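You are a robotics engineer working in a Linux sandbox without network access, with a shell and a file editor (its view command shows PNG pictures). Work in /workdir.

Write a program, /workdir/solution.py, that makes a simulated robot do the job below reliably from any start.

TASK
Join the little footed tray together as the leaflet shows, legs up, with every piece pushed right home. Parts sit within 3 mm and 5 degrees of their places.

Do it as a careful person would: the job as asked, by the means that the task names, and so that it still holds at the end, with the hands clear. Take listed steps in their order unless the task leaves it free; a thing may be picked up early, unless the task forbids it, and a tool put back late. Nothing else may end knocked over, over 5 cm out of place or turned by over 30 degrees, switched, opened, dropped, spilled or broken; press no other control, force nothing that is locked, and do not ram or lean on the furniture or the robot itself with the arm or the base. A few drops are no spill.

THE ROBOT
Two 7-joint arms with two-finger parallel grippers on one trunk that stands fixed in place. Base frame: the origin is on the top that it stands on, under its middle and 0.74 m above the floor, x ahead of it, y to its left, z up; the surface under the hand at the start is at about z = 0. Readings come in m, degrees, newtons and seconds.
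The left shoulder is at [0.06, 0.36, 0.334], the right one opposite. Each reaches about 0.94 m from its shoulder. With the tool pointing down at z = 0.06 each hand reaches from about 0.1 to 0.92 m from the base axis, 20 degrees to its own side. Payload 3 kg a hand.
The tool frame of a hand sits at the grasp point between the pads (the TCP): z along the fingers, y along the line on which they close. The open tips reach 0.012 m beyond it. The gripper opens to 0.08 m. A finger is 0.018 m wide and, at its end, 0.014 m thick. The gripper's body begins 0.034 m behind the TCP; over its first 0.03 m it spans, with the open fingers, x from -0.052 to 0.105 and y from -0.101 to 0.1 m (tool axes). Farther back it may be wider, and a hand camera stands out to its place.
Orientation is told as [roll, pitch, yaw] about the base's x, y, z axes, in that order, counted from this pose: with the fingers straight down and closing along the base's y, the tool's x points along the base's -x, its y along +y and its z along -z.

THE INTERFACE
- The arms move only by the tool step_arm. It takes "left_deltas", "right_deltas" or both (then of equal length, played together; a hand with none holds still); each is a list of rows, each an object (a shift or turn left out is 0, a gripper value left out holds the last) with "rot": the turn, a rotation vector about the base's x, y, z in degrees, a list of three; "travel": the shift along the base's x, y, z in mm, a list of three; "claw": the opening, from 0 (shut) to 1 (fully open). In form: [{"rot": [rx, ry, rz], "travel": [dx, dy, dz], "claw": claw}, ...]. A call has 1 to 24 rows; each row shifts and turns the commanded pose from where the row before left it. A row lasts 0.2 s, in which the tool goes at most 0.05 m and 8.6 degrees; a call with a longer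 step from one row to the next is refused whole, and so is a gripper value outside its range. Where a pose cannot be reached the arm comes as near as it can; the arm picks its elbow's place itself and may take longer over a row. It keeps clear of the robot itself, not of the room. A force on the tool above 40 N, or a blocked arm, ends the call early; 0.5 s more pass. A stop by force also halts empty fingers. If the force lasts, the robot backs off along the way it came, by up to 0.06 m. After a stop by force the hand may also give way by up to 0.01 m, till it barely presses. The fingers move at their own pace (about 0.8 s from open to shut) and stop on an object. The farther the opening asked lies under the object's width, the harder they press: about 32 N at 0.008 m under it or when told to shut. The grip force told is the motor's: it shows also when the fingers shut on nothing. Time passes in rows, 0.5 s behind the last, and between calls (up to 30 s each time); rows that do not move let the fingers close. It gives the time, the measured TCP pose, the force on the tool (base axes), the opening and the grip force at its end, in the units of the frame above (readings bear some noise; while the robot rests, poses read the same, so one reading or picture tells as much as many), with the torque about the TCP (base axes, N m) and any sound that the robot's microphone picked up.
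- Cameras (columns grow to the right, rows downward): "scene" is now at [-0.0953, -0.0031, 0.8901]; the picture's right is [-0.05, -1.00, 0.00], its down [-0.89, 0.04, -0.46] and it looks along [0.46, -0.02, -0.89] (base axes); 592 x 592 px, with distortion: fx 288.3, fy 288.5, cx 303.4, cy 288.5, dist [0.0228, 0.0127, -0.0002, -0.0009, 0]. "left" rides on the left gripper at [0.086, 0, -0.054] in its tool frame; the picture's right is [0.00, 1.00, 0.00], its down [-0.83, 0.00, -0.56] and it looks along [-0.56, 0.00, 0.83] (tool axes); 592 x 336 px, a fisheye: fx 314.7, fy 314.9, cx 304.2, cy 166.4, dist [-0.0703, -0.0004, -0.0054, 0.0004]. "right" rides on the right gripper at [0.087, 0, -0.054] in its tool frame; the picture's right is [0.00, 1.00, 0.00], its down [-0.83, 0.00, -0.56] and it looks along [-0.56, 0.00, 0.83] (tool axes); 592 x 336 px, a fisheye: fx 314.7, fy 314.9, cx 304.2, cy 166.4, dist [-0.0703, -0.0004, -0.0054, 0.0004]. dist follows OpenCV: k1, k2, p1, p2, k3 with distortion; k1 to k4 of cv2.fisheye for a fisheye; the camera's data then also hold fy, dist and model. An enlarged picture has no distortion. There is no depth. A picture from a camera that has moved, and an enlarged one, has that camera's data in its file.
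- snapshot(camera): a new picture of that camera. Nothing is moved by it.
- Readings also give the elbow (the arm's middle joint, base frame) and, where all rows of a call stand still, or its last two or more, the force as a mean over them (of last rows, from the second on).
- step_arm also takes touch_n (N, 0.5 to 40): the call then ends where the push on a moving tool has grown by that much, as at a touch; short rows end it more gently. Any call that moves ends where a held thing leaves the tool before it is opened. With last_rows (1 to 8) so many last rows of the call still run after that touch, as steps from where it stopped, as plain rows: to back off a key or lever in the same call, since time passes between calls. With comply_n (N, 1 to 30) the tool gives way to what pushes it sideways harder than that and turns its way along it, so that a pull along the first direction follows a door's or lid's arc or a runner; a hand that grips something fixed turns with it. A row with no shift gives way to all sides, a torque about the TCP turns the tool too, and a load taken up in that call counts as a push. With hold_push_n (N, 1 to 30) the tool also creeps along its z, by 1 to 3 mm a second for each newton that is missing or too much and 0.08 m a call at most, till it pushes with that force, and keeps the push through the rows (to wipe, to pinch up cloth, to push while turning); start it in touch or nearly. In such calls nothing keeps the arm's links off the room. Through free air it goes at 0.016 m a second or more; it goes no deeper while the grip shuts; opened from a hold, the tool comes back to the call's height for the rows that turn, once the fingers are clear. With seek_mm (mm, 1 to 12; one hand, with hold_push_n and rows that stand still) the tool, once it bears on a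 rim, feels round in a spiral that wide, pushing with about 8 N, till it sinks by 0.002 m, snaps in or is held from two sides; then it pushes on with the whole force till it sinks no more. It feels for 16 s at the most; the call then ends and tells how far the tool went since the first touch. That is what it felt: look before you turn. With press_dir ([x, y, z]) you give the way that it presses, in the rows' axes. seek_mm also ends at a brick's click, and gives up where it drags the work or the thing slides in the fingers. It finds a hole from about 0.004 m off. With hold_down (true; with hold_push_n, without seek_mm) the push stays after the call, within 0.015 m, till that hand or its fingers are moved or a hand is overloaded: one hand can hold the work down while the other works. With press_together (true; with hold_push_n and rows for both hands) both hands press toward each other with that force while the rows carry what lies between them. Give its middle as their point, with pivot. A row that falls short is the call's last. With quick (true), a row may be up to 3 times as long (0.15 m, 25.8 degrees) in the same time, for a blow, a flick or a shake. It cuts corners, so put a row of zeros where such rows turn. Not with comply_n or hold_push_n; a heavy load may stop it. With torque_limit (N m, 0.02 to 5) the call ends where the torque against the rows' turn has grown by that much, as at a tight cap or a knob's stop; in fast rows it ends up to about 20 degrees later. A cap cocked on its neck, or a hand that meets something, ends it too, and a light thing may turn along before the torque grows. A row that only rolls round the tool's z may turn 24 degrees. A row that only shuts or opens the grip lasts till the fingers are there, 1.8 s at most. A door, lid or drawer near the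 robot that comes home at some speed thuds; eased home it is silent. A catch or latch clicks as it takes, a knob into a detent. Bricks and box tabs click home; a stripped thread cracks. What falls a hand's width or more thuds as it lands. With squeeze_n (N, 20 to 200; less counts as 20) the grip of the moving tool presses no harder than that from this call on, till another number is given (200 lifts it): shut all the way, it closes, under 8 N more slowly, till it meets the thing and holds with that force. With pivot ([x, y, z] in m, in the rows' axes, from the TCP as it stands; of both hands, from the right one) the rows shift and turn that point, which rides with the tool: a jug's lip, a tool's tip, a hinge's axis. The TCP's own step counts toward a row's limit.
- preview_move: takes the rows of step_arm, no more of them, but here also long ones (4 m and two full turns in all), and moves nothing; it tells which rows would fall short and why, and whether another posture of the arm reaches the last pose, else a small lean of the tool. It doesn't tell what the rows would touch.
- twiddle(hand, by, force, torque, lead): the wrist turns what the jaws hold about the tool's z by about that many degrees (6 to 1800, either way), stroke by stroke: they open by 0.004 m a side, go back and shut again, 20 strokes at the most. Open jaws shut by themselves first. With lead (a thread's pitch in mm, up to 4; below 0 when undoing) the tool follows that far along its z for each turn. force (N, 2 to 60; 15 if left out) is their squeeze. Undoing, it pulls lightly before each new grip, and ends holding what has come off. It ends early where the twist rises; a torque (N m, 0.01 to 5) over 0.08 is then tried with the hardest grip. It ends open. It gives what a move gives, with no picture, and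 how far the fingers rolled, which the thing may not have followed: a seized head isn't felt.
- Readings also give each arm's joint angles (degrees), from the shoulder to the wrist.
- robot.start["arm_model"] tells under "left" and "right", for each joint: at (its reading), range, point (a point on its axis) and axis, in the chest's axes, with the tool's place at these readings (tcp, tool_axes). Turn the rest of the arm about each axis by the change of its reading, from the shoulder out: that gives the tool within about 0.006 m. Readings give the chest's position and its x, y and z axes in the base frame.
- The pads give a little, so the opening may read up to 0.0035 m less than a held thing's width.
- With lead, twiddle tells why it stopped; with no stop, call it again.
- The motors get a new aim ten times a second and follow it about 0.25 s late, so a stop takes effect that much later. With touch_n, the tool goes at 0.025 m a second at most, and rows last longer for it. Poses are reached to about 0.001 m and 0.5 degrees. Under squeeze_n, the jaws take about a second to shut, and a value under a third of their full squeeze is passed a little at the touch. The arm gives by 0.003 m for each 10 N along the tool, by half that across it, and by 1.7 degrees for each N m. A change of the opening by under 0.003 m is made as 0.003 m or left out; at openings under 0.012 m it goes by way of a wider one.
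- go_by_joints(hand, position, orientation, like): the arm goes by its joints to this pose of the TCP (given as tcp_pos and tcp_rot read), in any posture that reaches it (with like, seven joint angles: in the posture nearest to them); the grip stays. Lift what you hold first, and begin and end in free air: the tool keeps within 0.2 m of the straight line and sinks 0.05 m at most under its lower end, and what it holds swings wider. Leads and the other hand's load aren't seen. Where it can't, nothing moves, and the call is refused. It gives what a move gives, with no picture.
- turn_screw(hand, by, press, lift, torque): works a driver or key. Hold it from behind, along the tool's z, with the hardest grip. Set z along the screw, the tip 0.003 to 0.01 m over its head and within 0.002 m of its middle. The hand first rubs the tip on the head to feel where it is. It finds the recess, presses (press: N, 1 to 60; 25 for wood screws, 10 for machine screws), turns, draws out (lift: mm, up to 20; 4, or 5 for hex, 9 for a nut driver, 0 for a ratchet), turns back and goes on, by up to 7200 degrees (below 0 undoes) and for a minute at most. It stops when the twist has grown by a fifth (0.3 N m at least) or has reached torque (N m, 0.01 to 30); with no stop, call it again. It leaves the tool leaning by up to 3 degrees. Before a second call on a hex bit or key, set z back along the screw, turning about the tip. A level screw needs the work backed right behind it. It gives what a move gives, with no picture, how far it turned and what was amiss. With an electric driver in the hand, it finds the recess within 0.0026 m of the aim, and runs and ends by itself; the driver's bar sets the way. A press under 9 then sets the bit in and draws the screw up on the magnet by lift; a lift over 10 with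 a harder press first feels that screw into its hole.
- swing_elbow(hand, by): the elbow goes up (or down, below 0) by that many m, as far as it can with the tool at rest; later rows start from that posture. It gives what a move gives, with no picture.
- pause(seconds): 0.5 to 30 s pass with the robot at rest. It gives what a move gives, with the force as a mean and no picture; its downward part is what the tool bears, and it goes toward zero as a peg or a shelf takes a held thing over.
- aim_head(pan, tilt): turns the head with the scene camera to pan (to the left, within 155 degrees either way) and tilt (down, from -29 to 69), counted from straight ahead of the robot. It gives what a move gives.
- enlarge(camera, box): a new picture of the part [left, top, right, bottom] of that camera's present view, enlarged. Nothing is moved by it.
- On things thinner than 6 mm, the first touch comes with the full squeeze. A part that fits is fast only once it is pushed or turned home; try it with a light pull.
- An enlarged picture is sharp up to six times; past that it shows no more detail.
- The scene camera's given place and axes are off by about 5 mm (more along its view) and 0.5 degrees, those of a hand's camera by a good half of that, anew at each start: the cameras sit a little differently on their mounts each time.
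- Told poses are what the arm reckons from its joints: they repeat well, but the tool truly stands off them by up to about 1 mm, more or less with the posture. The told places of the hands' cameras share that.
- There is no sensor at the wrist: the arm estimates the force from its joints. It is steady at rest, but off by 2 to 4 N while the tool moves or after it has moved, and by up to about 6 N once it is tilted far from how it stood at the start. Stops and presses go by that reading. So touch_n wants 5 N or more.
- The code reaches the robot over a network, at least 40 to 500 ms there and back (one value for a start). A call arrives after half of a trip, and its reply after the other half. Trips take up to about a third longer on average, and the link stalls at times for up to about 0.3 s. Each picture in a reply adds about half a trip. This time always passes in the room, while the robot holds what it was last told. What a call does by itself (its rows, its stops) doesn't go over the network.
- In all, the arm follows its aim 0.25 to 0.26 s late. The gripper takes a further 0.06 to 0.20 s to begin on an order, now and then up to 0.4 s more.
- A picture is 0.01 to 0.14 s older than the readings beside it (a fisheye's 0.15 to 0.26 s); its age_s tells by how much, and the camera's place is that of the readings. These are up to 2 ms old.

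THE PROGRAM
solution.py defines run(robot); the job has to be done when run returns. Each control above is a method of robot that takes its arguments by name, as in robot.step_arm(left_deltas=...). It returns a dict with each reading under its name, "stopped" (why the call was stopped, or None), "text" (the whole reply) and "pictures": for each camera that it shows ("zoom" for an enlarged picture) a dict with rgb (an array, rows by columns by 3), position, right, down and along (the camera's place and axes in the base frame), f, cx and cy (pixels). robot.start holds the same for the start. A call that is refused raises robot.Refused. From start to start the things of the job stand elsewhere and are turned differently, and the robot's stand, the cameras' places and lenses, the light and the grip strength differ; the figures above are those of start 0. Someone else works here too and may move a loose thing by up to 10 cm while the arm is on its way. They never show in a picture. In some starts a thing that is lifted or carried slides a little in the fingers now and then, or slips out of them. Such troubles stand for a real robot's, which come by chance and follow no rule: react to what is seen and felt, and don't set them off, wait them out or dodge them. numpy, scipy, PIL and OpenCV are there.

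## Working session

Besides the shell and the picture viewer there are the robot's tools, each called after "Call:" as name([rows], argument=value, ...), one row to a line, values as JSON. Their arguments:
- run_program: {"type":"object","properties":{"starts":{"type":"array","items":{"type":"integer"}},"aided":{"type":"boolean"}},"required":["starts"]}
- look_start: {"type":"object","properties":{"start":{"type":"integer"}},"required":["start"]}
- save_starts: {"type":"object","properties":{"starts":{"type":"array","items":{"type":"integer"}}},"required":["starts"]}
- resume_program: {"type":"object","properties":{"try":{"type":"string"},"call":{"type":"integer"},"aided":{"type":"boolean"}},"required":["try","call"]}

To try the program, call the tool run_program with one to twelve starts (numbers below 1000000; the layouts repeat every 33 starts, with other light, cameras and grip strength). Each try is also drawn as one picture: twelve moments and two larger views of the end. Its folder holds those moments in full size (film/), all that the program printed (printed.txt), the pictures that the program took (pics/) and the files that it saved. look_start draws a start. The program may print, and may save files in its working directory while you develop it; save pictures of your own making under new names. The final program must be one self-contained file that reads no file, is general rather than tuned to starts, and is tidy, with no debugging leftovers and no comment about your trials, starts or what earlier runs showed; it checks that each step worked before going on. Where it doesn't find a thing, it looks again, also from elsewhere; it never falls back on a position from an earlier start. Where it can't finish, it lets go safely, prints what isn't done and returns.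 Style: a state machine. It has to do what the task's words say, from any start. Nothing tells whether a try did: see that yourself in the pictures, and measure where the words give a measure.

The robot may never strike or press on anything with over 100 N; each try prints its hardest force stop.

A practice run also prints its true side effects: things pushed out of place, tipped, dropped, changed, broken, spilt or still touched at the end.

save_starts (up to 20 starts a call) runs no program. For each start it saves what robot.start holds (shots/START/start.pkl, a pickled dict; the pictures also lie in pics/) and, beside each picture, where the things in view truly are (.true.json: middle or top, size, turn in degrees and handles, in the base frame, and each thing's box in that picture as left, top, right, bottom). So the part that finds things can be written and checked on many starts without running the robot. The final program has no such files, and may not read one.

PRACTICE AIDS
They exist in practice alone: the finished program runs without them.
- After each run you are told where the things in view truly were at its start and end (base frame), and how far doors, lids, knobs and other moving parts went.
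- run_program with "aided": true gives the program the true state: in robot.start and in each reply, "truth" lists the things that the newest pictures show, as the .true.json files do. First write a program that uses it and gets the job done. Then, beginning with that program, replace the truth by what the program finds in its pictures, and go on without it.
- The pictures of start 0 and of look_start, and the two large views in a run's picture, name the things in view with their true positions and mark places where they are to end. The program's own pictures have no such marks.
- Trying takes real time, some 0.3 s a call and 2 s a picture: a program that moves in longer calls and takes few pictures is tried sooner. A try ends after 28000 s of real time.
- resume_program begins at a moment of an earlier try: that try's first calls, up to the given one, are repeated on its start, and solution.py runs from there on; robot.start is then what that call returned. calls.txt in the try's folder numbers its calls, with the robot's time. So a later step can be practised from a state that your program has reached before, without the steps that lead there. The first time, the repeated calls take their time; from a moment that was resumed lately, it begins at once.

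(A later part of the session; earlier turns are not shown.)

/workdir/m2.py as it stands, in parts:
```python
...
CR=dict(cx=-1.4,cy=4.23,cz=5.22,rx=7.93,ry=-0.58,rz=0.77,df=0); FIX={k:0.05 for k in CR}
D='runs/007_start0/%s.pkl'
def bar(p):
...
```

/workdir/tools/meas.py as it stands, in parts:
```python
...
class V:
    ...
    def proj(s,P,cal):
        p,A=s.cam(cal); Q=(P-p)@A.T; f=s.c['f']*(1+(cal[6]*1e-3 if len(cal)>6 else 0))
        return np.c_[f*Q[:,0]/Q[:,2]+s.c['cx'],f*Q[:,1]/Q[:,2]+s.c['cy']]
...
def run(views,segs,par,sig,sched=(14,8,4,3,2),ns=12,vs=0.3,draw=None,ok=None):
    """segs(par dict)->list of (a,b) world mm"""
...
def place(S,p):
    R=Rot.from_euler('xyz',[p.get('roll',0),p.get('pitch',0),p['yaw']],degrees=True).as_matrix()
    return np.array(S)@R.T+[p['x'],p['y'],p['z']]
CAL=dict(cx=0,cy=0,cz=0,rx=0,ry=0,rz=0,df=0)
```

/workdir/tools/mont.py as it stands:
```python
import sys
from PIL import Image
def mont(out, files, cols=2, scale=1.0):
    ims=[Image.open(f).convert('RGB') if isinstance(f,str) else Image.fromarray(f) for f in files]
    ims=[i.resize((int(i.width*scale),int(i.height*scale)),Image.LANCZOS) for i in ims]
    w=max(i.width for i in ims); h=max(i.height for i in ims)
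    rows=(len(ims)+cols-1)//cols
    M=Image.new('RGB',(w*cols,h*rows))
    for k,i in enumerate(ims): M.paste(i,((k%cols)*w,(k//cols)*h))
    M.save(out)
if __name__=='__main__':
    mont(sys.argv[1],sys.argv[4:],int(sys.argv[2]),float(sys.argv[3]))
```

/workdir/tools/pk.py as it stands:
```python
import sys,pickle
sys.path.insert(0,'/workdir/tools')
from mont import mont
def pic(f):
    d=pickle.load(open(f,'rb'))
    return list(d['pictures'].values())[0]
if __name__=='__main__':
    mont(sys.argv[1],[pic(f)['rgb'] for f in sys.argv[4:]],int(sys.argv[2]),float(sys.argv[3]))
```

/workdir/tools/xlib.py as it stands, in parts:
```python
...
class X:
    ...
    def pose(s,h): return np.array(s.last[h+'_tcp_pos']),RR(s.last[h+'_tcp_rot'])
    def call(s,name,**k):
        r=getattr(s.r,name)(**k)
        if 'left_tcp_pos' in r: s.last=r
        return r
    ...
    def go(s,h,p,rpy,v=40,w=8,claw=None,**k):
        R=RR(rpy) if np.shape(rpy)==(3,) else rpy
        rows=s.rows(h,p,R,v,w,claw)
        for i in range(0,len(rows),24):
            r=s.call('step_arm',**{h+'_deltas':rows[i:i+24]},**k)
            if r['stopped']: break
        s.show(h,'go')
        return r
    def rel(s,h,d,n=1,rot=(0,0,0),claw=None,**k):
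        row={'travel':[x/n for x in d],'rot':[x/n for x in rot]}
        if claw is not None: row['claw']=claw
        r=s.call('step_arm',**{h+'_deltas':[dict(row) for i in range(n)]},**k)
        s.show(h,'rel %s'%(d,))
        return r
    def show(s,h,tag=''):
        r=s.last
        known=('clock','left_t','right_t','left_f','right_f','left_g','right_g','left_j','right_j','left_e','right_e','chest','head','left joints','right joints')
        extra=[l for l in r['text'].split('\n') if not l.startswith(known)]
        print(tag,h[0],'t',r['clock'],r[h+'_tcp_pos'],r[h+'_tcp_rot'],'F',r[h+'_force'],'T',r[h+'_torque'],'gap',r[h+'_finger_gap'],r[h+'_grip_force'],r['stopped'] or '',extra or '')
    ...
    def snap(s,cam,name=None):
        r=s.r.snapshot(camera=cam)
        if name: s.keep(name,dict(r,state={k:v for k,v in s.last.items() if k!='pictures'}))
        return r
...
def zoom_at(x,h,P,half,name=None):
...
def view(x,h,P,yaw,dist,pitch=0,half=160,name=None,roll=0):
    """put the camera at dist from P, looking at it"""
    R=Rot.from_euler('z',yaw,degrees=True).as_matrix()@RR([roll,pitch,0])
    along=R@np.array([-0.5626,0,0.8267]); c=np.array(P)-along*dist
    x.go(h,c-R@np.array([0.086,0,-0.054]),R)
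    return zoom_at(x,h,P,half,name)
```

View /workdir/view/a.png

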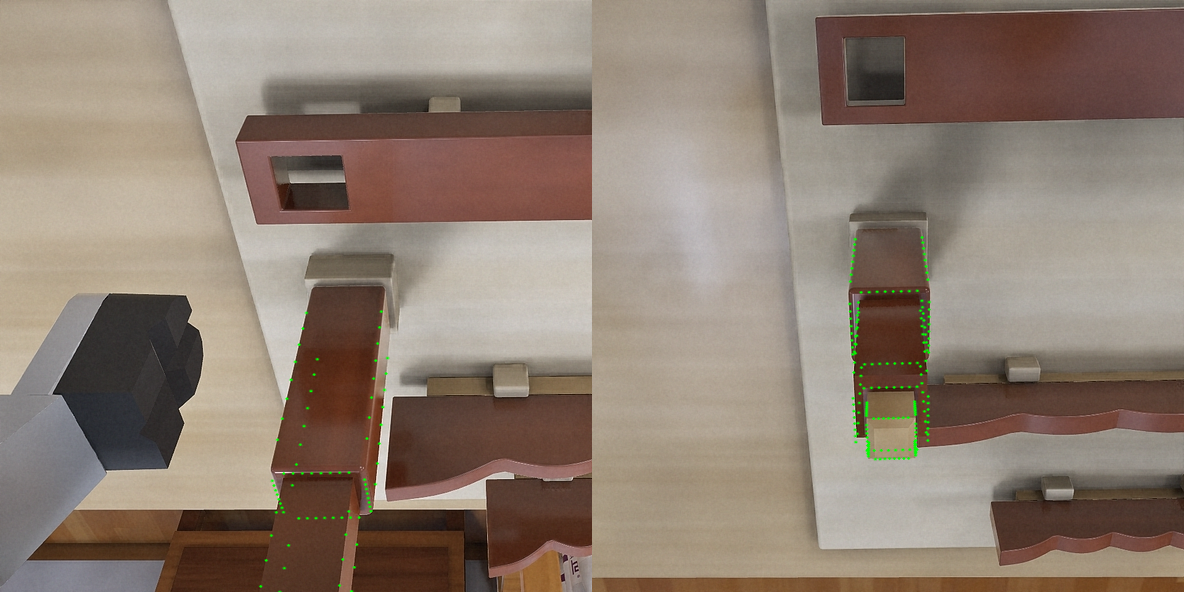

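```bash
cd /workdir; cat > m3.py <<'E'
import sys; sys.path.insert(0,'tools')
from meas import *
CR=np.array([-1.4,4.23,5.22,7.93,-0.58,0.77]); 
def rectify(v,cal,o,ex,ey,xr,yr,k=6):
    xs=np.arange(xr[0],xr[1],1/k); ys=np.arange(yr[1],yr[0],-1/k); X,Y=np.meshgrid(xs,ys)
    P=(np.array(o)+X[...,None]*np.array(ex)+Y[...,None]*np.array(ey)).reshape(-1,3)*1e-3
    u=v.proj(P,cal).reshape(*X.shape,2).astype(np.float32)
    im=cv2.remap(v.c['rgb'],u[...,0],u[...,1],cv2.INTER_CUBIC)
    for y in range(int(np.ceil(yr[0])),int(yr[1])):
        r=int(round((yr[1]-y)*k)); cv2.line(im,(0,r),(14 if y%5==0 else 6,r),(0,255,255),1)
        if y%10==0: cv2.putText(im,str(y),(15,r+4),0,0.4,(0,255,255),1)
    for x in range(int(np.ceil(xr[0])),int(xr[1])):
        r=int(round((x-xr[0])*k)); cv2.line(im,(r,0),(r,14 if x%5==0 else 6),(0,255,255),1)
        if x%10==0: cv2.putText(im,str(x),(r-8,26),0,0.4,(0,255,255),1)
    return im
D='runs/007_start0/%s.pkl'
def ap(p):
    L=p['L']/2; T=p['T']/2
    return place([([-L,0,0],[-L,0,30]),([L,0,0],[L,0,30]),([-L,0,0],[-20,0,0]),([20,0,0],[L,0,0]),([-T,0,0],[-T,0,-p['d']]),([T,0,0],[T,0,-p['d']]),([-T,0,-p['d']],[T,0,-p['d']])],p)
v=V(D%'h0')
p=run([v],ap,dict(CAL,x=550.5,y=-96,z=230,yaw=0,roll=0,pitch=0,L=183,T=159,d=7.5),dict({k:0.01 for k in CAL},L=0.01,roll=0.1,yaw=0.3),sched=(14,8,4,3,2),ns=20,vs=0.01)
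R=Rot.from_euler('xyz',[p['roll'],p['pitch'],p['yaw']],degrees=True).as_matrix()
A=rectify(v,np.zeros(6),[p['x'],p['y'],p['z']],R[:,0],R[:,2],(-98,98),(-12,42),6)
# legs
v=V('runs/006_start0/f0.pkl')
B=rectify(v,np.zeros(6),[550,-39,219-60.5],[1,0,0],[0,0,1],(-20,20),(-8,80),7)
v=V(D%'b5'); Rz=Rot.from_euler('z',91.2,degrees=True).as_matrix()
C=rectify(V('runs/006_start0/b.pkl'),CR,np.array([582.94,-452.5,-0.9-0])+Rz[:,1]*8,Rz[:,0],[0,0,1],(-20,20),(55,143),7)
C2=rectify(V(D%'b0'),CR,np.array([582.94,-452.5,-0.9-0])+Rz[:,1]*8,Rz[:,0],[0,0,1],(-20,20),(55,143),7)
C3=rectify(V(D%'b0'),CR,np.array([582.94,-452.5,-0.9-0])+Rz[:,1]*5,Rz[:,0],[0,0,1],(-20,20),(55,143),7)
M=np.zeros((A.shape[0]+B.shape[0],A.shape[1],3),np.uint8); M[:A.shape[0]]=A; r=np.hstack([B,C,C2,C3]); M[A.shape[0]:,:r.shape[1]]=r
mont('view/a.png',[M],1,1)
E
python3 m3.py
```

```text
n 120 med 0.059
{'cx': 0.0, 'cy': 0.0, 'cz': -0.0, 'rx': 0.0, 'ry': -0.0, 'rz': 0.0, 'df': 0.0, 'x': 550.67, 'y': -100.06, 'z': 227.56, 'yaw': -0.0, 'roll': 0.0, 'pitch': -0.2, 'L': 183.0, 'T': 159.14, 'd': 0.0}
[[ 0.  0. -0.  0. -0.  0.]]
```

View /workdir/view/a.png

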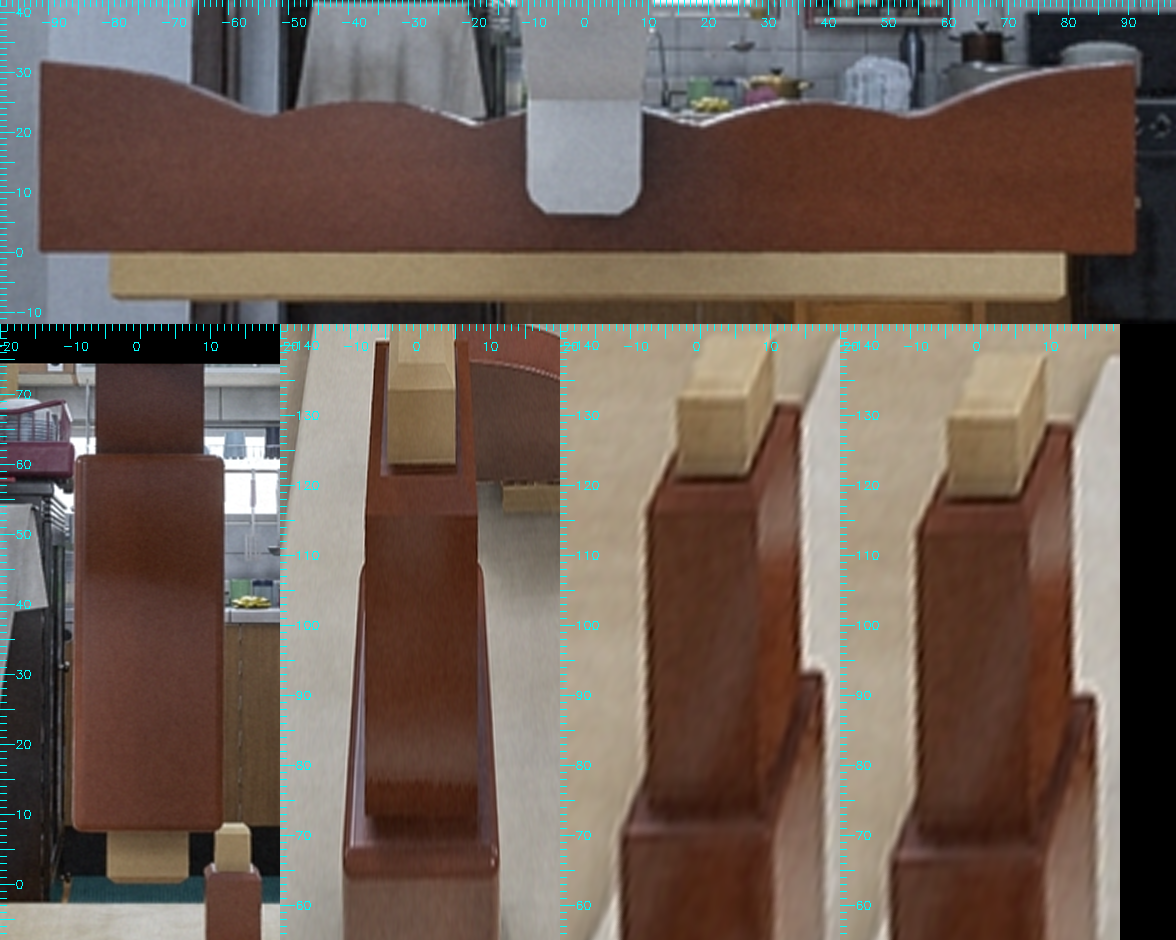

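```bash
cd /workdir
cat > exp.py <<'E'
def run(robot):
    x=X(robot)
    h='right'
    def pz(t=0.5):
        x.call('pause',seconds=t); x.show(h,'pause')
    x.go('left',[0.40,0.45,0.40],[0,0,0])
    x.go(h,[0.6345,-0.352,0.25],[0,0,91],claw=0.4)
    pz(); pz(1)
    for d in ([0.3,0,0],[0.3,0,0],[-0.3,0,0],[0,0.3,0],[0,0.3,0],[0,-0.5,0],[0,0,0]):
        x.rel(h,d)
    pz()
    x.rel(h,[0,0,0],rot=[0,0,0.2]); x.rel(h,[0,0,0],rot=[0,0,-0.2]); x.rel(h,[0,0,0],rot=[0,0.2,0]);x.rel(h,[0,0,0],rot=[0,-0.2,0])
    x.go(h,[0.6345,-0.352,0.06],[0,0,91])
    x.go(h,[0.6345,-0.3515,0.032],[0,0,91],v=10)
    x.rel(h,[0,0,0],claw=0)
    x.rel(h,[0,0,20],n=5)
    x.rel(h,[0,0,140],n=6)
    a=np.radians(88.8); ex=np.array([np.cos(a),np.sin(a),0]); ey=np.array([-np.sin(a),np.cos(a),0]); C=np.array([0.53416,-0.06201,0])
    T=C-ey*0.070
    x.go(h,T+[0,0,0.19],[0,0,88.8])
    x.go(h,T+[0,0,0.05],[0,0,88.8])
    x.go(h,T+[0,0,0.047],[0,0,88.8])
    x.snap(h,'a')
    for i in range(14):
        x.rel(h,[0,0,-1.5],n=2)
        if x.last['stopped'] or x.last[h+'_force'][2]>30: break
    pz()
    x.snap(h,'b')
    x.rel(h,[0,0,0],n=10,hold_push_n=30)
    pz()
    x.rel(h,[0,0,0],claw=0.3)
    x.rel(h,[0,0,100],n=6)
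    zoom_at(x,'scene',T,40,'c')
E
cat tools/xlib.py exp.py > solution.py
```

```text
(no output)
```

Call:
run_program(starts=[0])

```text
start 0: the program ran to its end; ended at 61 s after 46 calls; force stops 0; side effects: none; picture: runs/008_start0/film.png
truly, at the start (base frame, m): footed tray panel middle [0.533, -0.062, 0.01], turned 89.0 degrees; square leg middle [0.578, -0.252, 0.07], turned 91.0 degrees; square leg middle [0.549, 0.153, 0.07], turned 84.0 degrees; square leg middle [0.582, -0.452, 0.07], turned 91.0 degrees; square leg middle [0.572, 0.352, 0.07], turned 84.0 degrees; long apron middle [0.633, -0.352, 0.028], turned 91.0 degrees; short apron middle [0.69, -0.351, 0.028], turned 91.0 degrees; long stretcher middle [0.523, -0.353, 0.022], turned 91.0 degrees; foot runner middle [0.41, -0.354, 0.007], turned -96.0 degrees; long apron middle [0.613, 0.247, 0.028], turned 84.0 degrees; short apron middle [0.67, 0.241, 0.028], turned 84.0 degrees; long stretcher middle [0.504, 0.259, 0.022], turned 84.0 degrees; foot runner middle [0.415, 0.306, 0.014], turned 78.0 degrees; second footed tray board middle [0.559, 0.253, 0.009], turned 84.0 degrees; first footed tray board middle [0.578, -0.352, 0.009], turned 91.0 degrees; footed tray leaflet middle [0.192, 0.046, 0.133], turned 95.0 degrees
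truly, at the end (base frame, m): footed tray panel middle [0.534, -0.062, 0.01], turned 89.0 degrees; square leg middle [0.578, -0.252, 0.07], turned 91.0 degrees; square leg middle [0.549, 0.153, 0.07], turned 84.0 degrees; square leg middle [0.582, -0.452, 0.07], turned 91.0 degrees; square leg middle [0.572, 0.352, 0.07], turned 84.0 degrees; long apron middle [0.604, -0.063, 0.032], turned 89.0 degrees; short apron middle [0.69, -0.351, 0.028], turned 91.0 degrees; long stretcher middle [0.523, -0.353, 0.022], turned 91.0 degrees; foot runner middle [0.41, -0.354, 0.007], turned -96.0 degrees; long apron middle [0.613, 0.247, 0.028], turned 84.0 degrees; short apron middle [0.67, 0.241, 0.028], turned 84.0 degrees; long stretcher middle [0.504, 0.259, 0.022], turned 84.0 degrees; foot runner middle [0.415, 0.306, 0.014], turned 78.0 degrees; first footed tray board middle [0.578, -0.352, 0.009], turned 91.0 degrees; second footed tray board middle [0.559, 0.253, 0.009], turned 84.0 degrees; footed tray leaflet middle [0.192, 0.046, 0.133], turned 95.0 degrees
el [0, 0, -1.5] r t 38.5 [0.6035, -0.0634, 0.0432] [0.0, 0.1, 88.8] F [-2.9, -2.8, 1.7] T [-0.01, -0.16, -0.07] gap 0.008 32.5  
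rel [0, 0, -1.5] r t 39.6 [0.6039, -0.0635, 0.0401] [0.0, 0.3, 88.8] F [-0.3, -2.4, -0.4] T [0.04, -0.07, 0.08] gap 0.008 32.0  
rel [0, 0, -1.5] r t 40.8 [0.6038, -0.0635, 0.0388] [0.0, 0.3, 88.8] F [-0.4, -1.6, -0.9] T [-0.02, -0.04, 0.05] gap 0.008 32.4  
rel [0, 0, -1.5] r t 42.0 [0.6039, -0.0634, 0.037] [0.0, 0.3, 88.8] F [0.2, -0.9, -1.2] T [-0.12, -0.02, 0.1] gap 0.008 31.9  
rel [0, 0, -1.5] r t 43.1 [0.6039, -0.0635, 0.0364] [0.0, 0.1, 88.8] F [-2.1, -0.6, 2.5] T [0.07, -0.1, 0.25] gap 0.008 31.8  
rel [0, 0, -1.5] r t 44.3 [0.604, -0.0634, 0.0364] [-0.1, 0.2, 88.8] F [-2.7, -1.8, 3.8] T [-0.15, -0.13, 0.14] gap 0.008 31.9  
rel [0, 0, -1.5] r t 45.4 [0.604, -0.0634, 0.0364] [-0.1, 0.2, 88.8] F [-5.3, -3.1, 8.7] T [-0.06, -0.1, 0.16] gap 0.008 31.7  
rel [0, 0, -1.5] r t 46.6 [0.6041, -0.0634, 0.0364] [-0.1, 0.1, 88.8] F [-7.0, -3.9, 13.7] T [-0.27, -0.07, 0.08] gap 0.008 31.8  
rel [0, 0, -1.5] r t 47.8 [0.6041, -0.0633, 0.0364] [-0.1, 0.1, 88.8] F [-8.0, -4.4, 15.4] T [-0.34, -0.09, 0.05] gap 0.008 32.4  
rel [0, 0, -1.5] r t 49.0 [0.6042, -0.0633, 0.0363] [-0.2, 0.1, 88.8] F [-9.7, -5.1, 19.5] T [-0.26, -0.07, 0.09] gap 0.008 32.5  
rel [0, 0, -1.5] r t 50.1 [0.6044, -0.0632, 0.0363] [-0.2, 0.1, 88.8] F [-11.0, -6.1, 21.8] T [-0.03, -0.06, 0.21] gap 0.008 32.2  
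rel [0, 0, -1.5] r t 51.3 [0.6043, -0.0631, 0.036] [-0.3, 0.0, 88.8] F [-13.6, -5.7, 27.3] T [-0.19, -0.03, 0.09] gap 0.008 32.5  
pause r t 52.5 [0.6043, -0.0631, 0.036] [-0.2, 0.0, 88.8] F [-12.5, -5.3, 25.7] T [0.07, -0.04, 0.24] gap 0.008 32.1  ['left_mean force: [-0.92, 1.4, -0.44]', 'right_mean force: [-12.51, -5.05, 25.9]']
rel [0, 0, 0] r t 55.7 [0.6043, -0.063, 0.0358] [-0.4, 0.0, 88.8] F [-12.1, -6.0, 29.3] T [0.01, -0.08, 0.26] gap 0.008 32.1  ['left_mean force: [-0.91, 1.38, -0.41]', 'right_mean force: [-12.32, -5.88, 29.29]']
pause r t 57.0 [0.6043, -0.063, 0.0358] [-0.4, -0.1, 88.8] F [-13.2, -6.0, 30.4] T [-0.01, -0.04, 0.14] gap 0.008 32.1  ['left_mean force: [-0.9, 1.38, -0.43]', 'right_mean force: [-12.14, -5.82, 29.31]']
rel [0, 0, 0] r t 58.8 [0.6042, -0.0631, 0.0356] [-0.3, -0.1, 88.8] F [0.9, 0.1, 0.4] T [-0.41, 0.09, 0.04] gap 0.024 0.1  ['left_mean force: [-1.4, 0.74, -0.7]', 'right_mean force: [0.85, 0.06, 0.6]']
rel [0, 0, 100] r t 60.7 [0.6035, -0.0641, 0.121] [0.2, 0.4, 88.8] F [1.1, -1.4, -3.0] T [0.06, 0.11, 0.05] gap 0.024 0.1
```

```bash
cd /workdir/runs/008_start0; cut -c1-150 printed.txt | head -27
```

```text
go l t 2.8 [0.3998, 0.4504, 0.4] [-0.1, 0.0, 0.0] F [-0.8, 1.9, -0.8] T [-0.13, -0.14, -0.17] gap 0.08 0.1  
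go r t 6.0 [0.6348, -0.3521, 0.2503] [-0.1, 0.1, 91.3] F [-0.1, -2.6, -1.4] T [0.14, -0.04, 0.03] gap 0.0316 0.0  
pause r t 7.2 [0.6346, -0.352, 0.2503] [-0.2, 0.1, 91.0] F [-0.1, -3.0, -1.0] T [0.18, -0.06, 0.02] gap 0.0316 0.1  ['left_mean force: [-0.6, 1.41, -0
pause r t 9.0 [0.6346, -0.352, 0.2503] [-0.2, 0.1, 91.0] F [-0.1, -3.0, -0.9] T [0.17, -0.05, 0.01] gap 0.0316 0.1  ['left_mean force: [-0.61, 1.41, -
rel [0.3, 0, 0] r t 10.0 [0.6352, -0.3521, 0.2504] [-0.2, 0.1, 91.0] F [-0.4, -3.8, -0.5] T [0.23, 0.01, -0.06] gap 0.0316 0.0  
rel [0.3, 0, 0] r t 10.9 [0.6352, -0.352, 0.2504] [-0.2, 0.1, 91.0] F [-0.4, -3.8, -0.6] T [0.22, 0.02, -0.05] gap 0.0316 0.0  
rel [-0.3, 0, 0] r t 11.9 [0.6352, -0.352, 0.2504] [-0.2, 0.1, 91.0] F [-0.4, -3.8, -0.6] T [0.22, 0.01, -0.05] gap 0.0316 0.1  
rel [0, 0.3, 0] r t 12.9 [0.6352, -0.352, 0.2504] [-0.2, 0.1, 91.0] F [-0.4, -3.8, -0.6] T [0.22, 0.01, -0.05] gap 0.0316 0.1  
rel [0, 0.3, 0] r t 13.8 [0.6353, -0.3513, 0.2503] [-0.2, 0.1, 91.0] F [-0.4, -3.5, 0.3] T [0.21, -0.04, -0.04] gap 0.0316 0.0  
rel [0, -0.5, 0] r t 14.8 [0.6352, -0.3523, 0.2501] [-0.2, 0.1, 91.0] F [-0.5, -2.7, 2.1] T [0.15, -0.05, -0.07] gap 0.0316 0.0  
rel [0, 0, 0] r t 15.8 [0.6353, -0.3522, 0.2502] [-0.2, 0.1, 91.0] F [-0.5, -2.7, 2.1] T [0.16, -0.04, -0.07] gap 0.0316 0.1  ['left_mean force: [-0.6
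pause r t 17.0 [0.6352, -0.3522, 0.2501] [-0.2, 0.1, 91.0] F [-0.5, -2.7, 2.1] T [0.15, -0.05, -0.07] gap 0.0316 0.0  ['left_mean force: [-0.63, 1.32,
rel [0, 0, 0] r t 18.0 [0.6352, -0.3522, 0.2502] [-0.2, 0.1, 91.0] F [-0.5, -2.6, 2.1] T [0.14, -0.04, -0.06] gap 0.0316 0.0  
rel [0, 0, 0] r t 18.9 [0.6352, -0.3522, 0.2502] [-0.2, 0.1, 91.0] F [-0.5, -2.7, 2.1] T [0.14, -0.04, -0.06] gap 0.0316 0.0  
rel [0, 0, 0] r t 20.0 [0.6353, -0.3522, 0.25] [0.3, 0.0, 91.0] F [-1.1, -2.0, 1.1] T [0.06, -0.11, -0.1] gap 0.0316 0.1  
rel [0, 0, 0] r t 20.9 [0.6353, -0.3522, 0.2502] [0.3, 0.0, 91.0] F [-1.1, -1.9, 1.1] T [0.04, -0.12, -0.11] gap 0.0316 0.0  
go r t 22.8 [0.6345, -0.3521, 0.0596] [-0.2, 0.1, 91.1] F [0.7, -1.1, -0.8] T [0.0, 0.06, 0.03] gap 0.0316 0.1  
go r t 24.2 [0.6341, -0.3517, 0.0322] [-0.1, 0.1, 91.0] F [0.8, -0.5, 1.0] T [-0.28, -0.14, -0.05] gap 0.0316 0.0  
rel [0, 0, 0] r t 25.7 [0.6341, -0.3517, 0.0324] [-0.2, 0.1, 91.0] F [0.7, -0.3, 0.8] T [-0.27, -0.14, -0.05] gap 0.008 32.0  ['left_mean force: [-0.7
rel [0, 0, 20] r t 27.4 [0.634, -0.3518, 0.0522] [-0.2, 0.1, 91.0] F [0.4, -2.0, -1.9] T [0.07, -0.03, -0.06] gap 0.008 32.0  
rel [0, 0, 140] r t 29.4 [0.6343, -0.3517, 0.1921] [-0.1, 0.1, 91.0] F [-0.2, -3.0, -2.9] T [0.0, -0.13, -0.13] gap 0.008 32.1  
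go r t 32.1 [0.6035, -0.0634, 0.1895] [0.0, -0.2, 88.8] F [0.3, -2.1, -2.2] T [-0.09, -0.23, 0.08] gap 0.008 32.2  
go r t 33.7 [0.6048, -0.0634, 0.0508] [-0.1, -0.3, 88.7] F [0.4, -1.7, -1.1] T [0.02, 0.05, -0.09] gap 0.008 32.0  
go r t 34.6 [0.604, -0.0634, 0.0465] [0.0, 0.3, 88.7] F [-0.6, -2.5, -2.3] T [0.1, -0.1, -0.08] gap 0.008 32.1  
rel [0, 0, -1.5] r t 36.1 [0.6039, -0.0635, 0.045] [0.0, 0.3, 88.7] F [-0.2, -1.5, -2.1] T [-0.01, -0.02, -0.01] gap 0.008 32.2  
rel [0, 0, -1.5] r t 37.3 [0.6036, -0.0634, 0.0434] [0.0, 0.2, 88.8] F [-1.6, -2.0, -0.7] T [0.05, -0.12, 0.0] gap 0.008 31.9  
rel [0, 0, -1.5] r t 38.5 [0.6035, -0.0634, 0.0432] [0.0, 0.1, 88.8] F [-2.9, -2.8, 1.7] T [-0.01, -0.16, -0.07] gap 0.008 32.5  
```

```bash
cd /workdir; cat > exp.py <<'E'
def run(robot):
    x=X(robot)
    h='right'
    def pz(t=0.5):
        x.call('pause',seconds=t); x.show(h,'pause')
    def down(z,n=30,lim=14):
        for i in range(n):
            x.rel(h,[0,0,-2],n=2)
            if x.last['stopped'] or x.last[h+'_force'][2]>lim: break
    x.go('left',[0.40,0.45,0.40],[0,0,0])
    a=np.radians(88.8); ex=np.array([np.cos(a),np.sin(a),0]); ey=np.array([-np.sin(a),np.cos(a),0]); C=np.array([0.53416,-0.06201,0])
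    for L,s in (([0.5829,-0.4525,0],1),([0.5793,-0.2525,0],-1)):
        L=np.array(L)
        x.go(h,L+[0,0,0.22],[0,0,1],claw=0.5)
        x.go(h,L+[0,0,0.10],[0,0,1])
        x.rel(h,[0,0,0],claw=0)
        x.rel(h,[0,0,20],n=5)
        x.rel(h,[0,0,140],n=6)
        T=C-ey*0.070+s*ex*0.103
        x.go(h,T+[0,0,0.25],[0,0,-1.2])
        x.go(h,T+[0,0,0.116],[0,0,-1.2])
        x.go(h,T+[0,0,0.113],[0,0,-1.2])
        x.snap(h,'a%d'%s)
        down(0)
        x.rel(h,[0,0,0],claw=0.5)
        x.rel(h,[0,0,150],n=6)
    S=np.array([0.5241,-0.3534,0])
    x.go(h,S+[0,0,0.25],[0,0,1.06+90],claw=0.6)
    x.go(h,S+[0,0,0.06],[0,0,91.06])
    x.go(h,S+[0,0,0.0235],[0,0,91.06],v=10)
    x.rel(h,[0,0,0],claw=0)
    x.rel(h,[0,0,20],n=5)
    x.rel(h,[0,0,200],n=6)
    x.snap(h,'s0')
    x.go(h,[0.55,-0.15,0.33],[0,0,90])
    x.go(h,[0.55,-0.15,0.33],[0,-50,90])
    x.go('left',[0.55,0.30,0.35],[0,0,-90])
    p,R=x.pose(h); Q=p-R[:,0]*0.103
    view(x,'left',Q,-90,0.25,-70,60,'u0')
    x.go('left',[0.45,0.40,0.40],[0,0,-90])
    T=C-ey*0.070
    x.go(h,T+[0,0,0.28],[0,0,88.8])
    x.go(h,T+[0,0,0.15],[0,0,88.8])
    x.go(h,T+[0,0,0.131],[0,0,88.8],v=5)
    x.snap(h,'s1')
    zoom_at(x,'scene',T+[0,0,0.12],45,'c0')
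    down(0,40)
    x.rel(h,[0,0,0],claw=0.6)
    x.rel(h,[0,0,150],n=6)
    zoom_at(x,'scene',T+[0,0,0.08],45,'c1')
E
cat tools/xlib.py exp.py > solution.py
```

```text
(no output)
```

Call:
run_program(starts=[0])

```text
start 0: the program ran to its end; ended at 132 s after 91 calls; force stops 0; side effects: none; picture: runs/009_start0/film.png
truly, at the start (base frame, m): footed tray panel middle [0.533, -0.062, 0.01], turned 89.0 degrees; square leg middle [0.578, -0.252, 0.07], turned 91.0 degrees; square leg middle [0.549, 0.153, 0.07], turned 84.0 degrees; square leg middle [0.582, -0.452, 0.07], turned 91.0 degrees; square leg middle [0.572, 0.352, 0.07], turned 84.0 degrees; long apron middle [0.633, -0.352, 0.028], turned 91.0 degrees; short apron middle [0.69, -0.351, 0.028], turned 91.0 degrees; long stretcher middle [0.523, -0.353, 0.022], turned 91.0 degrees; foot runner middle [0.41, -0.354, 0.007], turned -96.0 degrees; long apron middle [0.613, 0.247, 0.028], turned 84.0 degrees; short apron middle [0.67, 0.241, 0.028], turned 84.0 degrees; long stretcher middle [0.504, 0.259, 0.022], turned 84.0 degrees; foot runner middle [0.415, 0.306, 0.014], turned 78.0 degrees; second footed tray board middle [0.559, 0.253, 0.009], turned 84.0 degrees; first footed tray board middle [0.578, -0.352, 0.009], turned 91.0 degrees; footed tray leaflet middle [0.192, 0.046, 0.133], turned 95.0 degrees
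truly, at the end (base frame, m): footed tray panel middle [0.533, -0.062, 0.01], turned 89.0 degrees; square leg middle [0.601, -0.166, 0.072], turned 89.0 degrees; square leg middle [0.549, 0.153, 0.07], turned 84.0 degrees; square leg middle [0.606, 0.039, 0.072], turned 89.0 degrees; square leg middle [0.572, 0.352, 0.07], turned 84.0 degrees; long apron middle [0.633, -0.352, 0.028], turned 91.0 degrees; short apron middle [0.69, -0.351, 0.028], turned 91.0 degrees; long stretcher middle [0.604, -0.064, 0.081], turned 89.0 degrees; foot runner middle [0.41, -0.354, 0.007], turned -96.0 degrees; long apron middle [0.613, 0.247, 0.028], turned 84.0 degrees; short apron middle [0.67, 0.241, 0.028], turned 84.0 degrees; long stretcher middle [0.504, 0.259, 0.022], turned 84.0 degrees; foot runner middle [0.415, 0.306, 0.014], turned 78.0 degrees; first footed tray board middle [0.578, -0.352, 0.009], turned 91.0 degrees; second footed tray board middle [0.559, 0.253, 0.009], turned 84.0 degrees; footed tray leaflet middle [0.192, 0.046, 0.133], turned 95.0 degrees
[0, 0, -2] r t 109.5 [0.6043, -0.0636, 0.1069] [0.1, 0.1, 88.7] F [0.5, -1.6, 0.2] T [0.08, 0.04, 0.12] gap 0.0263 32.6  
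rel [0, 0, -2] r t 110.6 [0.6041, -0.0636, 0.1048] [0.1, 0.1, 88.7] F [0.9, 0.0, -0.3] T [-0.08, 0.1, 0.03] gap 0.0263 31.9  
rel [0, 0, -2] r t 111.8 [0.6043, -0.0635, 0.1022] [0.1, 0.1, 88.7] F [-0.2, -2.2, -0.4] T [0.19, -0.21, 0.0] gap 0.0263 31.9  
rel [0, 0, -2] r t 113.0 [0.6045, -0.0635, 0.1009] [0.1, 0.1, 88.7] F [-0.2, -2.4, -1.1] T [0.2, -0.22, -0.03] gap 0.0263 32.5  
rel [0, 0, -2] r t 114.1 [0.6044, -0.0634, 0.0983] [0.1, 0.1, 88.7] F [0.2, -3.3, -0.3] T [0.34, -0.2, 0.04] gap 0.0263 31.7  
rel [0, 0, -2] r t 115.3 [0.6043, -0.0637, 0.0968] [0.1, 0.1, 88.7] F [0.4, -3.1, -1.1] T [0.29, -0.12, 0.1] gap 0.0263 31.5  
rel [0, 0, -2] r t 116.4 [0.6043, -0.0635, 0.0939] [0.2, 0.1, 88.7] F [-1.1, -3.4, -2.7] T [0.27, -0.25, 0.17] gap 0.0263 32.3  
rel [0, 0, -2] r t 117.6 [0.6044, -0.0634, 0.0927] [0.1, 0.1, 88.7] F [0.1, -2.1, -2.2] T [0.09, -0.1, 0.15] gap 0.0263 32.5  
rel [0, 0, -2] r t 118.8 [0.6043, -0.0636, 0.0907] [0.1, 0.1, 88.7] F [0.2, -2.2, -0.6] T [0.07, -0.12, 0.18] gap 0.0263 31.9  
rel [0, 0, -2] r t 119.9 [0.6041, -0.0634, 0.0884] [0.1, 0.1, 88.7] F [-1.6, -2.4, -0.8] T [0.09, -0.17, 0.19] gap 0.0263 32.4  
rel [0, 0, -2] r t 121.1 [0.6042, -0.0637, 0.0865] [0.1, 0.1, 88.7] F [-1.6, -2.3, -1.0] T [0.03, -0.16, 0.17] gap 0.0263 31.6  
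rel [0, 0, -2] r t 122.3 [0.6042, -0.0635, 0.0842] [0.2, 0.1, 88.7] F [-0.3, -1.5, -1.5] T [-0.04, -0.04, 0.16] gap 0.0263 31.7  
rel [0, 0, -2] r t 123.5 [0.6043, -0.0634, 0.0831] [0.1, 0.0, 88.8] F [-1.9, -1.8, -1.1] T [0.06, -0.14, 0.16] gap 0.0263 32.4  
rel [0, 0, -2] r t 124.7 [0.6043, -0.0633, 0.083] [0.2, 0.0, 88.8] F [-3.4, -2.5, 3.1] T [0.04, -0.08, 0.18] gap 0.0263 31.7  
rel [0, 0, -2] r t 125.8 [0.6043, -0.0633, 0.083] [0.3, 0.0, 88.8] F [-5.0, -3.6, 7.5] T [0.02, -0.01, 0.18] gap 0.0263 32.6  
rel [0, 0, -2] r t 127.0 [0.6046, -0.0632, 0.0829] [0.2, 0.0, 88.8] F [-6.3, -4.3, 11.6] T [0.01, 0.01, 0.17] gap 0.0263 31.9  
rel [0, 0, -2] r t 128.1 [0.6052, -0.0634, 0.0828] [0.1, 0.0, 88.7] F [-7.0, -3.2, 15.2] T [-0.02, 0.03, 0.15] gap 0.0263 32.3  
rel [0, 0, 0] r t 129.8 [0.6051, -0.0635, 0.0827] [0.2, 0.0, 88.7] F [-0.9, -2.1, 0.3] T [0.1, -0.1, 0.07] gap 0.0483 0.1  ['left_mean force: [-1.25, 1.9, 0.4]', 'right_mean force: [-0.93, -2.16, 0.48]']
rel [0, 0, 150] r t 131.8 [0.604, -0.0636, 0.2241] [0.2, 0.0, 88.7] F [-1.0, -2.8, -2.7] T [0.2, 0.01, 0.0] gap 0.0483 0.1
```

```bash
cd /workdir/runs/009_start0; sed -E 's/ T \[[^]]*\]//; s/\[.left_mean.*//; s/ r t [0-9.]*//' printed.txt | cut -c1-130 | sed -n '9,20p;28,38p;55,63p'; python3 ../../tools/pk.py ../../view/a.png 3 0.75 a1.pkl s0.pkl s1.pkl u0.pkl c0.pkl c1.pkl
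```

```text
go [0.6065, 0.0402, 0.1128] [-0.2, 0.1, -1.0] F [-0.8, -1.0, 1.6] gap 0.0159 31.7  
rel [0, 0, -2] [0.6065, 0.0402, 0.1113] [-0.1, 0.1, -1.0] F [-0.8, -1.3, 1.5] gap 0.0159 32.0  
rel [0, 0, -2] [0.6064, 0.0392, 0.1089] [-0.1, 0.1, -1.0] F [-0.8, -1.7, 1.8] gap 0.0159 31.8  
rel [0, 0, -2] [0.6063, 0.0394, 0.1073] [-0.1, 0.1, -1.0] F [-1.5, -1.6, 0.5] gap 0.0159 31.9  
rel [0, 0, -2] [0.6066, 0.0393, 0.1047] [-0.1, 0.1, -1.0] F [-1.6, -1.9, -0.4] gap 0.0159 31.7  
rel [0, 0, -2] [0.6065, 0.0394, 0.1032] [-0.1, 0.1, -1.0] F [-1.6, -2.5, 0.0] gap 0.0159 32.3  
rel [0, 0, -2] [0.6066, 0.0394, 0.1018] [-0.1, 0.0, -1.0] F [-0.1, -1.0, 2.1] gap 0.0159 31.6  
rel [0, 0, -2] [0.6068, 0.0396, 0.1018] [-0.1, 0.1, -1.0] F [-1.5, -2.2, 6.6] gap 0.0159 31.7  
rel [0, 0, -2] [0.607, 0.0397, 0.1018] [-0.1, 0.2, -1.0] F [-2.6, -3.9, 11.9] gap 0.0159 32.1  
rel [0, 0, -2] [0.6067, 0.0399, 0.1018] [-0.2, -0.1, -1.1] F [-2.9, -3.5, 14.5] gap 0.0159 32.4  
rel [0, 0, 0] [0.6066, 0.0396, 0.1016] [-0.2, 0.0, -1.1] F [0.5, -2.1, 0.4] gap 0.04 0.1  
rel [0, 0, 150] [0.6066, 0.0392, 0.245] [-0.2, 0.0, -1.1] F [0.9, -1.1, -1.6] gap 0.04 0.1  
go [0.6021, -0.1667, 0.1136] [-0.1, 0.0, -1.4] F [0.6, -1.2, -0.6] gap 0.0159 32.2  
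rel [0, 0, -2] [0.6019, -0.1667, 0.1111] [-0.1, 0.0, -1.4] F [-0.6, -0.8, 0.8] gap 0.0159 32.2  
rel [0, 0, -2] [0.6022, -0.1667, 0.1097] [-0.1, 0.0, -1.4] F [-1.7, -0.7, 0.7] gap 0.0159 31.5  
rel [0, 0, -2] [0.602, -0.1665, 0.1072] [-0.1, 0.0, -1.4] F [-0.3, -0.7, -0.4] gap 0.0159 32.2  
rel [0, 0, -2] [0.6022, -0.1665, 0.1057] [-0.1, 0.0, -1.4] F [-0.5, -1.0, 0.7] gap 0.0159 31.6  
rel [0, 0, -2] [0.6019, -0.1666, 0.1028] [-0.1, 0.0, -1.4] F [-1.0, -1.1, 0.2] gap 0.0159 31.3  
rel [0, 0, -2] [0.6022, -0.1666, 0.1019] [-0.1, 0.0, -1.4] F [-0.9, -1.4, 1.2] gap 0.0159 31.9  
rel [0, 0, -2] [0.6025, -0.1666, 0.1019] [-0.1, 0.2, -1.3] F [-1.8, -0.8, 4.9] gap 0.0159 32.1  
rel [0, 0, -2] [0.6025, -0.1665, 0.1019] [-0.1, 0.1, -1.3] F [-0.2, -0.9, 8.3] gap 0.0159 32.3  
rel [0, 0, -2] [0.6028, -0.1663, 0.1019] [0.0, 0.1, -1.3] F [-3.2, -2.4, 11.4] gap 0.0159 32.2  
rel [0, 0, -2] [0.6029, -0.1662, 0.1019] [-0.1, 0.0, -1.3] F [-5.0, -2.8, 15.5] gap 0.0159 32.2  
rel [0, 0, -2] [0.6041, -0.0639, 0.1281] [0.2, 0.1, 88.7] F [1.5, -1.0, -0.5] gap 0.0263 32.6  
rel [0, 0, -2] [0.6043, -0.0637, 0.1269] [0.1, 0.1, 88.7] F [1.9, -1.1, -1.0] gap 0.0263 32.1  
rel [0, 0, -2] [0.6043, -0.0637, 0.124] [0.2, 0.1, 88.7] F [0.7, -0.8, 0.6] gap 0.0263 31.8  
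rel [0, 0, -2] [0.6042, -0.0636, 0.1228] [0.1, 0.1, 88.7] F [0.7, -0.7, 0.0] gap 0.0263 32.1  
rel [0, 0, -2] [0.6042, -0.0636, 0.1204] [0.1, 0.1, 88.7] F [1.2, -0.5, -0.3] gap 0.0263 31.5  
rel [0, 0, -2] [0.6044, -0.0636, 0.1181] [0.1, 0.1, 88.7] F [0.4, -0.9, -0.6] gap 0.0263 31.9  
rel [0, 0, -2] [0.6046, -0.0635, 0.1169] [0.1, 0.1, 88.7] F [0.6, -1.4, -1.1] gap 0.0263 31.6  
rel [0, 0, -2] [0.6044, -0.0634, 0.1142] [0.1, 0.1, 88.7] F [-0.7, -1.0, -0.3] gap 0.0263 32.5  
rel [0, 0, -2] [0.6044, -0.0634, 0.1129] [0.1, 0.1, 88.7] F [-1.1, -0.1, 0.4] gap 0.0263 31.9  
```

View /workdir/view/a.png

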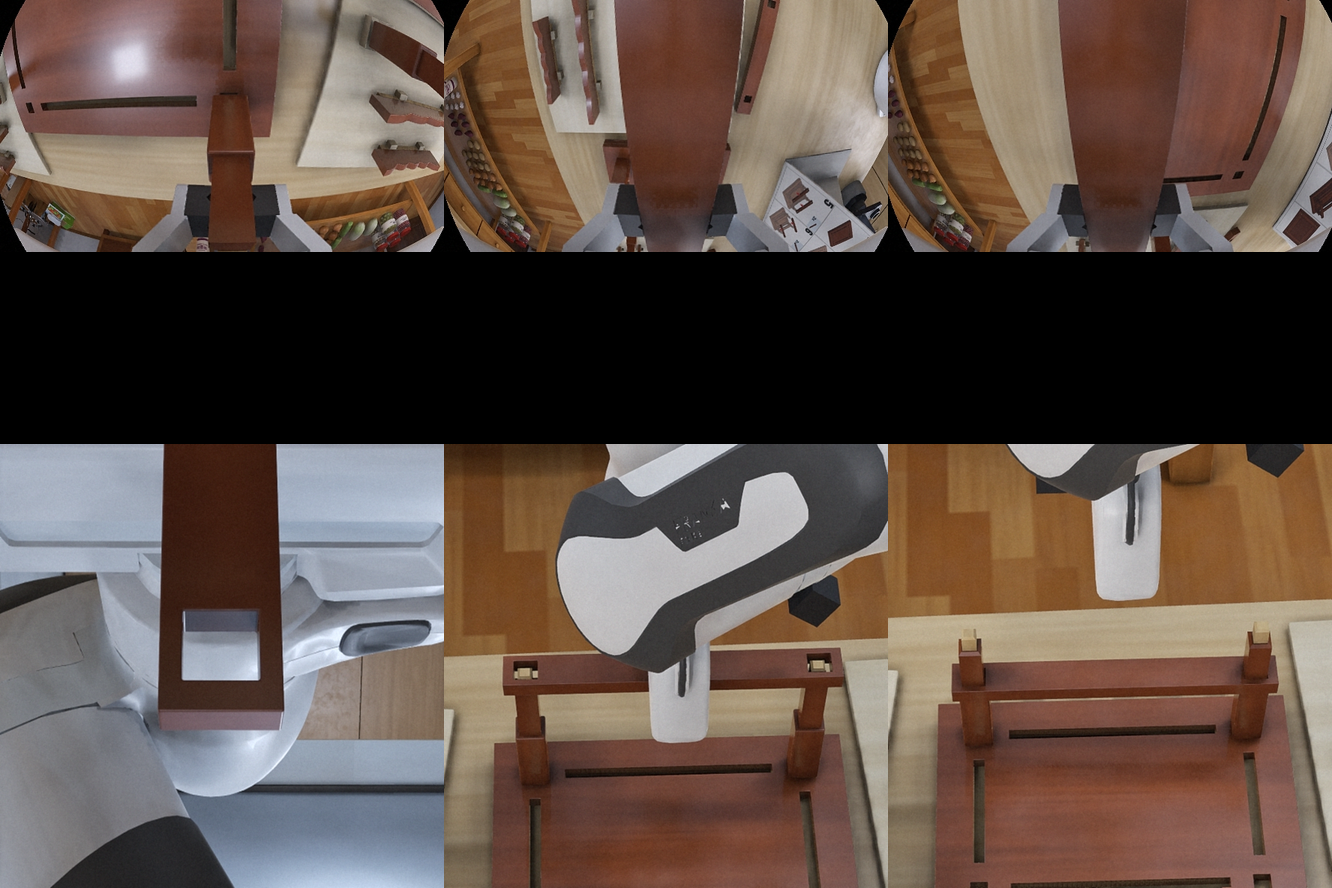

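```bash
cd /workdir; grep -n "enlarge\|snapshot" runs/009_start0/calls.txt | tail -4
cat > exp.py <<'E'
def run(robot):
    x=X(robot)
    h='right'
    x.show=lambda *a:None
    def st(tag): 
        r=x.last; print(tag,r[h+'_tcp_pos'],r[h+'_tcp_rot'],r[h+'_force'],r[h+'_torque'],(r['stopped'] or '')[:60])
    x.rel(h,[0,0,-2],n=2); st('s')
    for o in ([0.5,0,0],[0.9,0,0],[1.4,0,0],[2,0,0],[-0.5,0,0],[-0.9,0,0],[-1.4,0,0],[0,0.5,0],[0,0.9,0],[0,1.4,0],[0,-0.9,0],[0,-1.4,0],[0,0,0.4],[0,0,0.8]):
        x.rel(h,[o[0],o[1],0],rot=[0,0,o[2]])
        x.rel(h,[0,0,-4],n=6); st('a')
        x.rel(h,[0,0,-5],n=6); st(o)
        x.rel(h,[0,0,9],n=4)
        x.rel(h,[-o[0],-o[1],0],rot=[0,0,-o[2]])
    x.rel(h,[0,0,-20],n=20,touch_n=6); st('t')
    x.rel(h,[0,0,-40],n=20,touch_n=6); st('t'); print(x.last['text'])
    x.rel(h,[0,0,0],n=2); st('t')
    x.rel(h,[0,0,10],n=2); st('t')
E
cat tools/xlib.py exp.py > solution.py
```

```text
54:54 86.7 s enlarge
59:59 94.9 s snapshot
60:60 95.3 s enlarge
91:91 132.1 s enlarge
```

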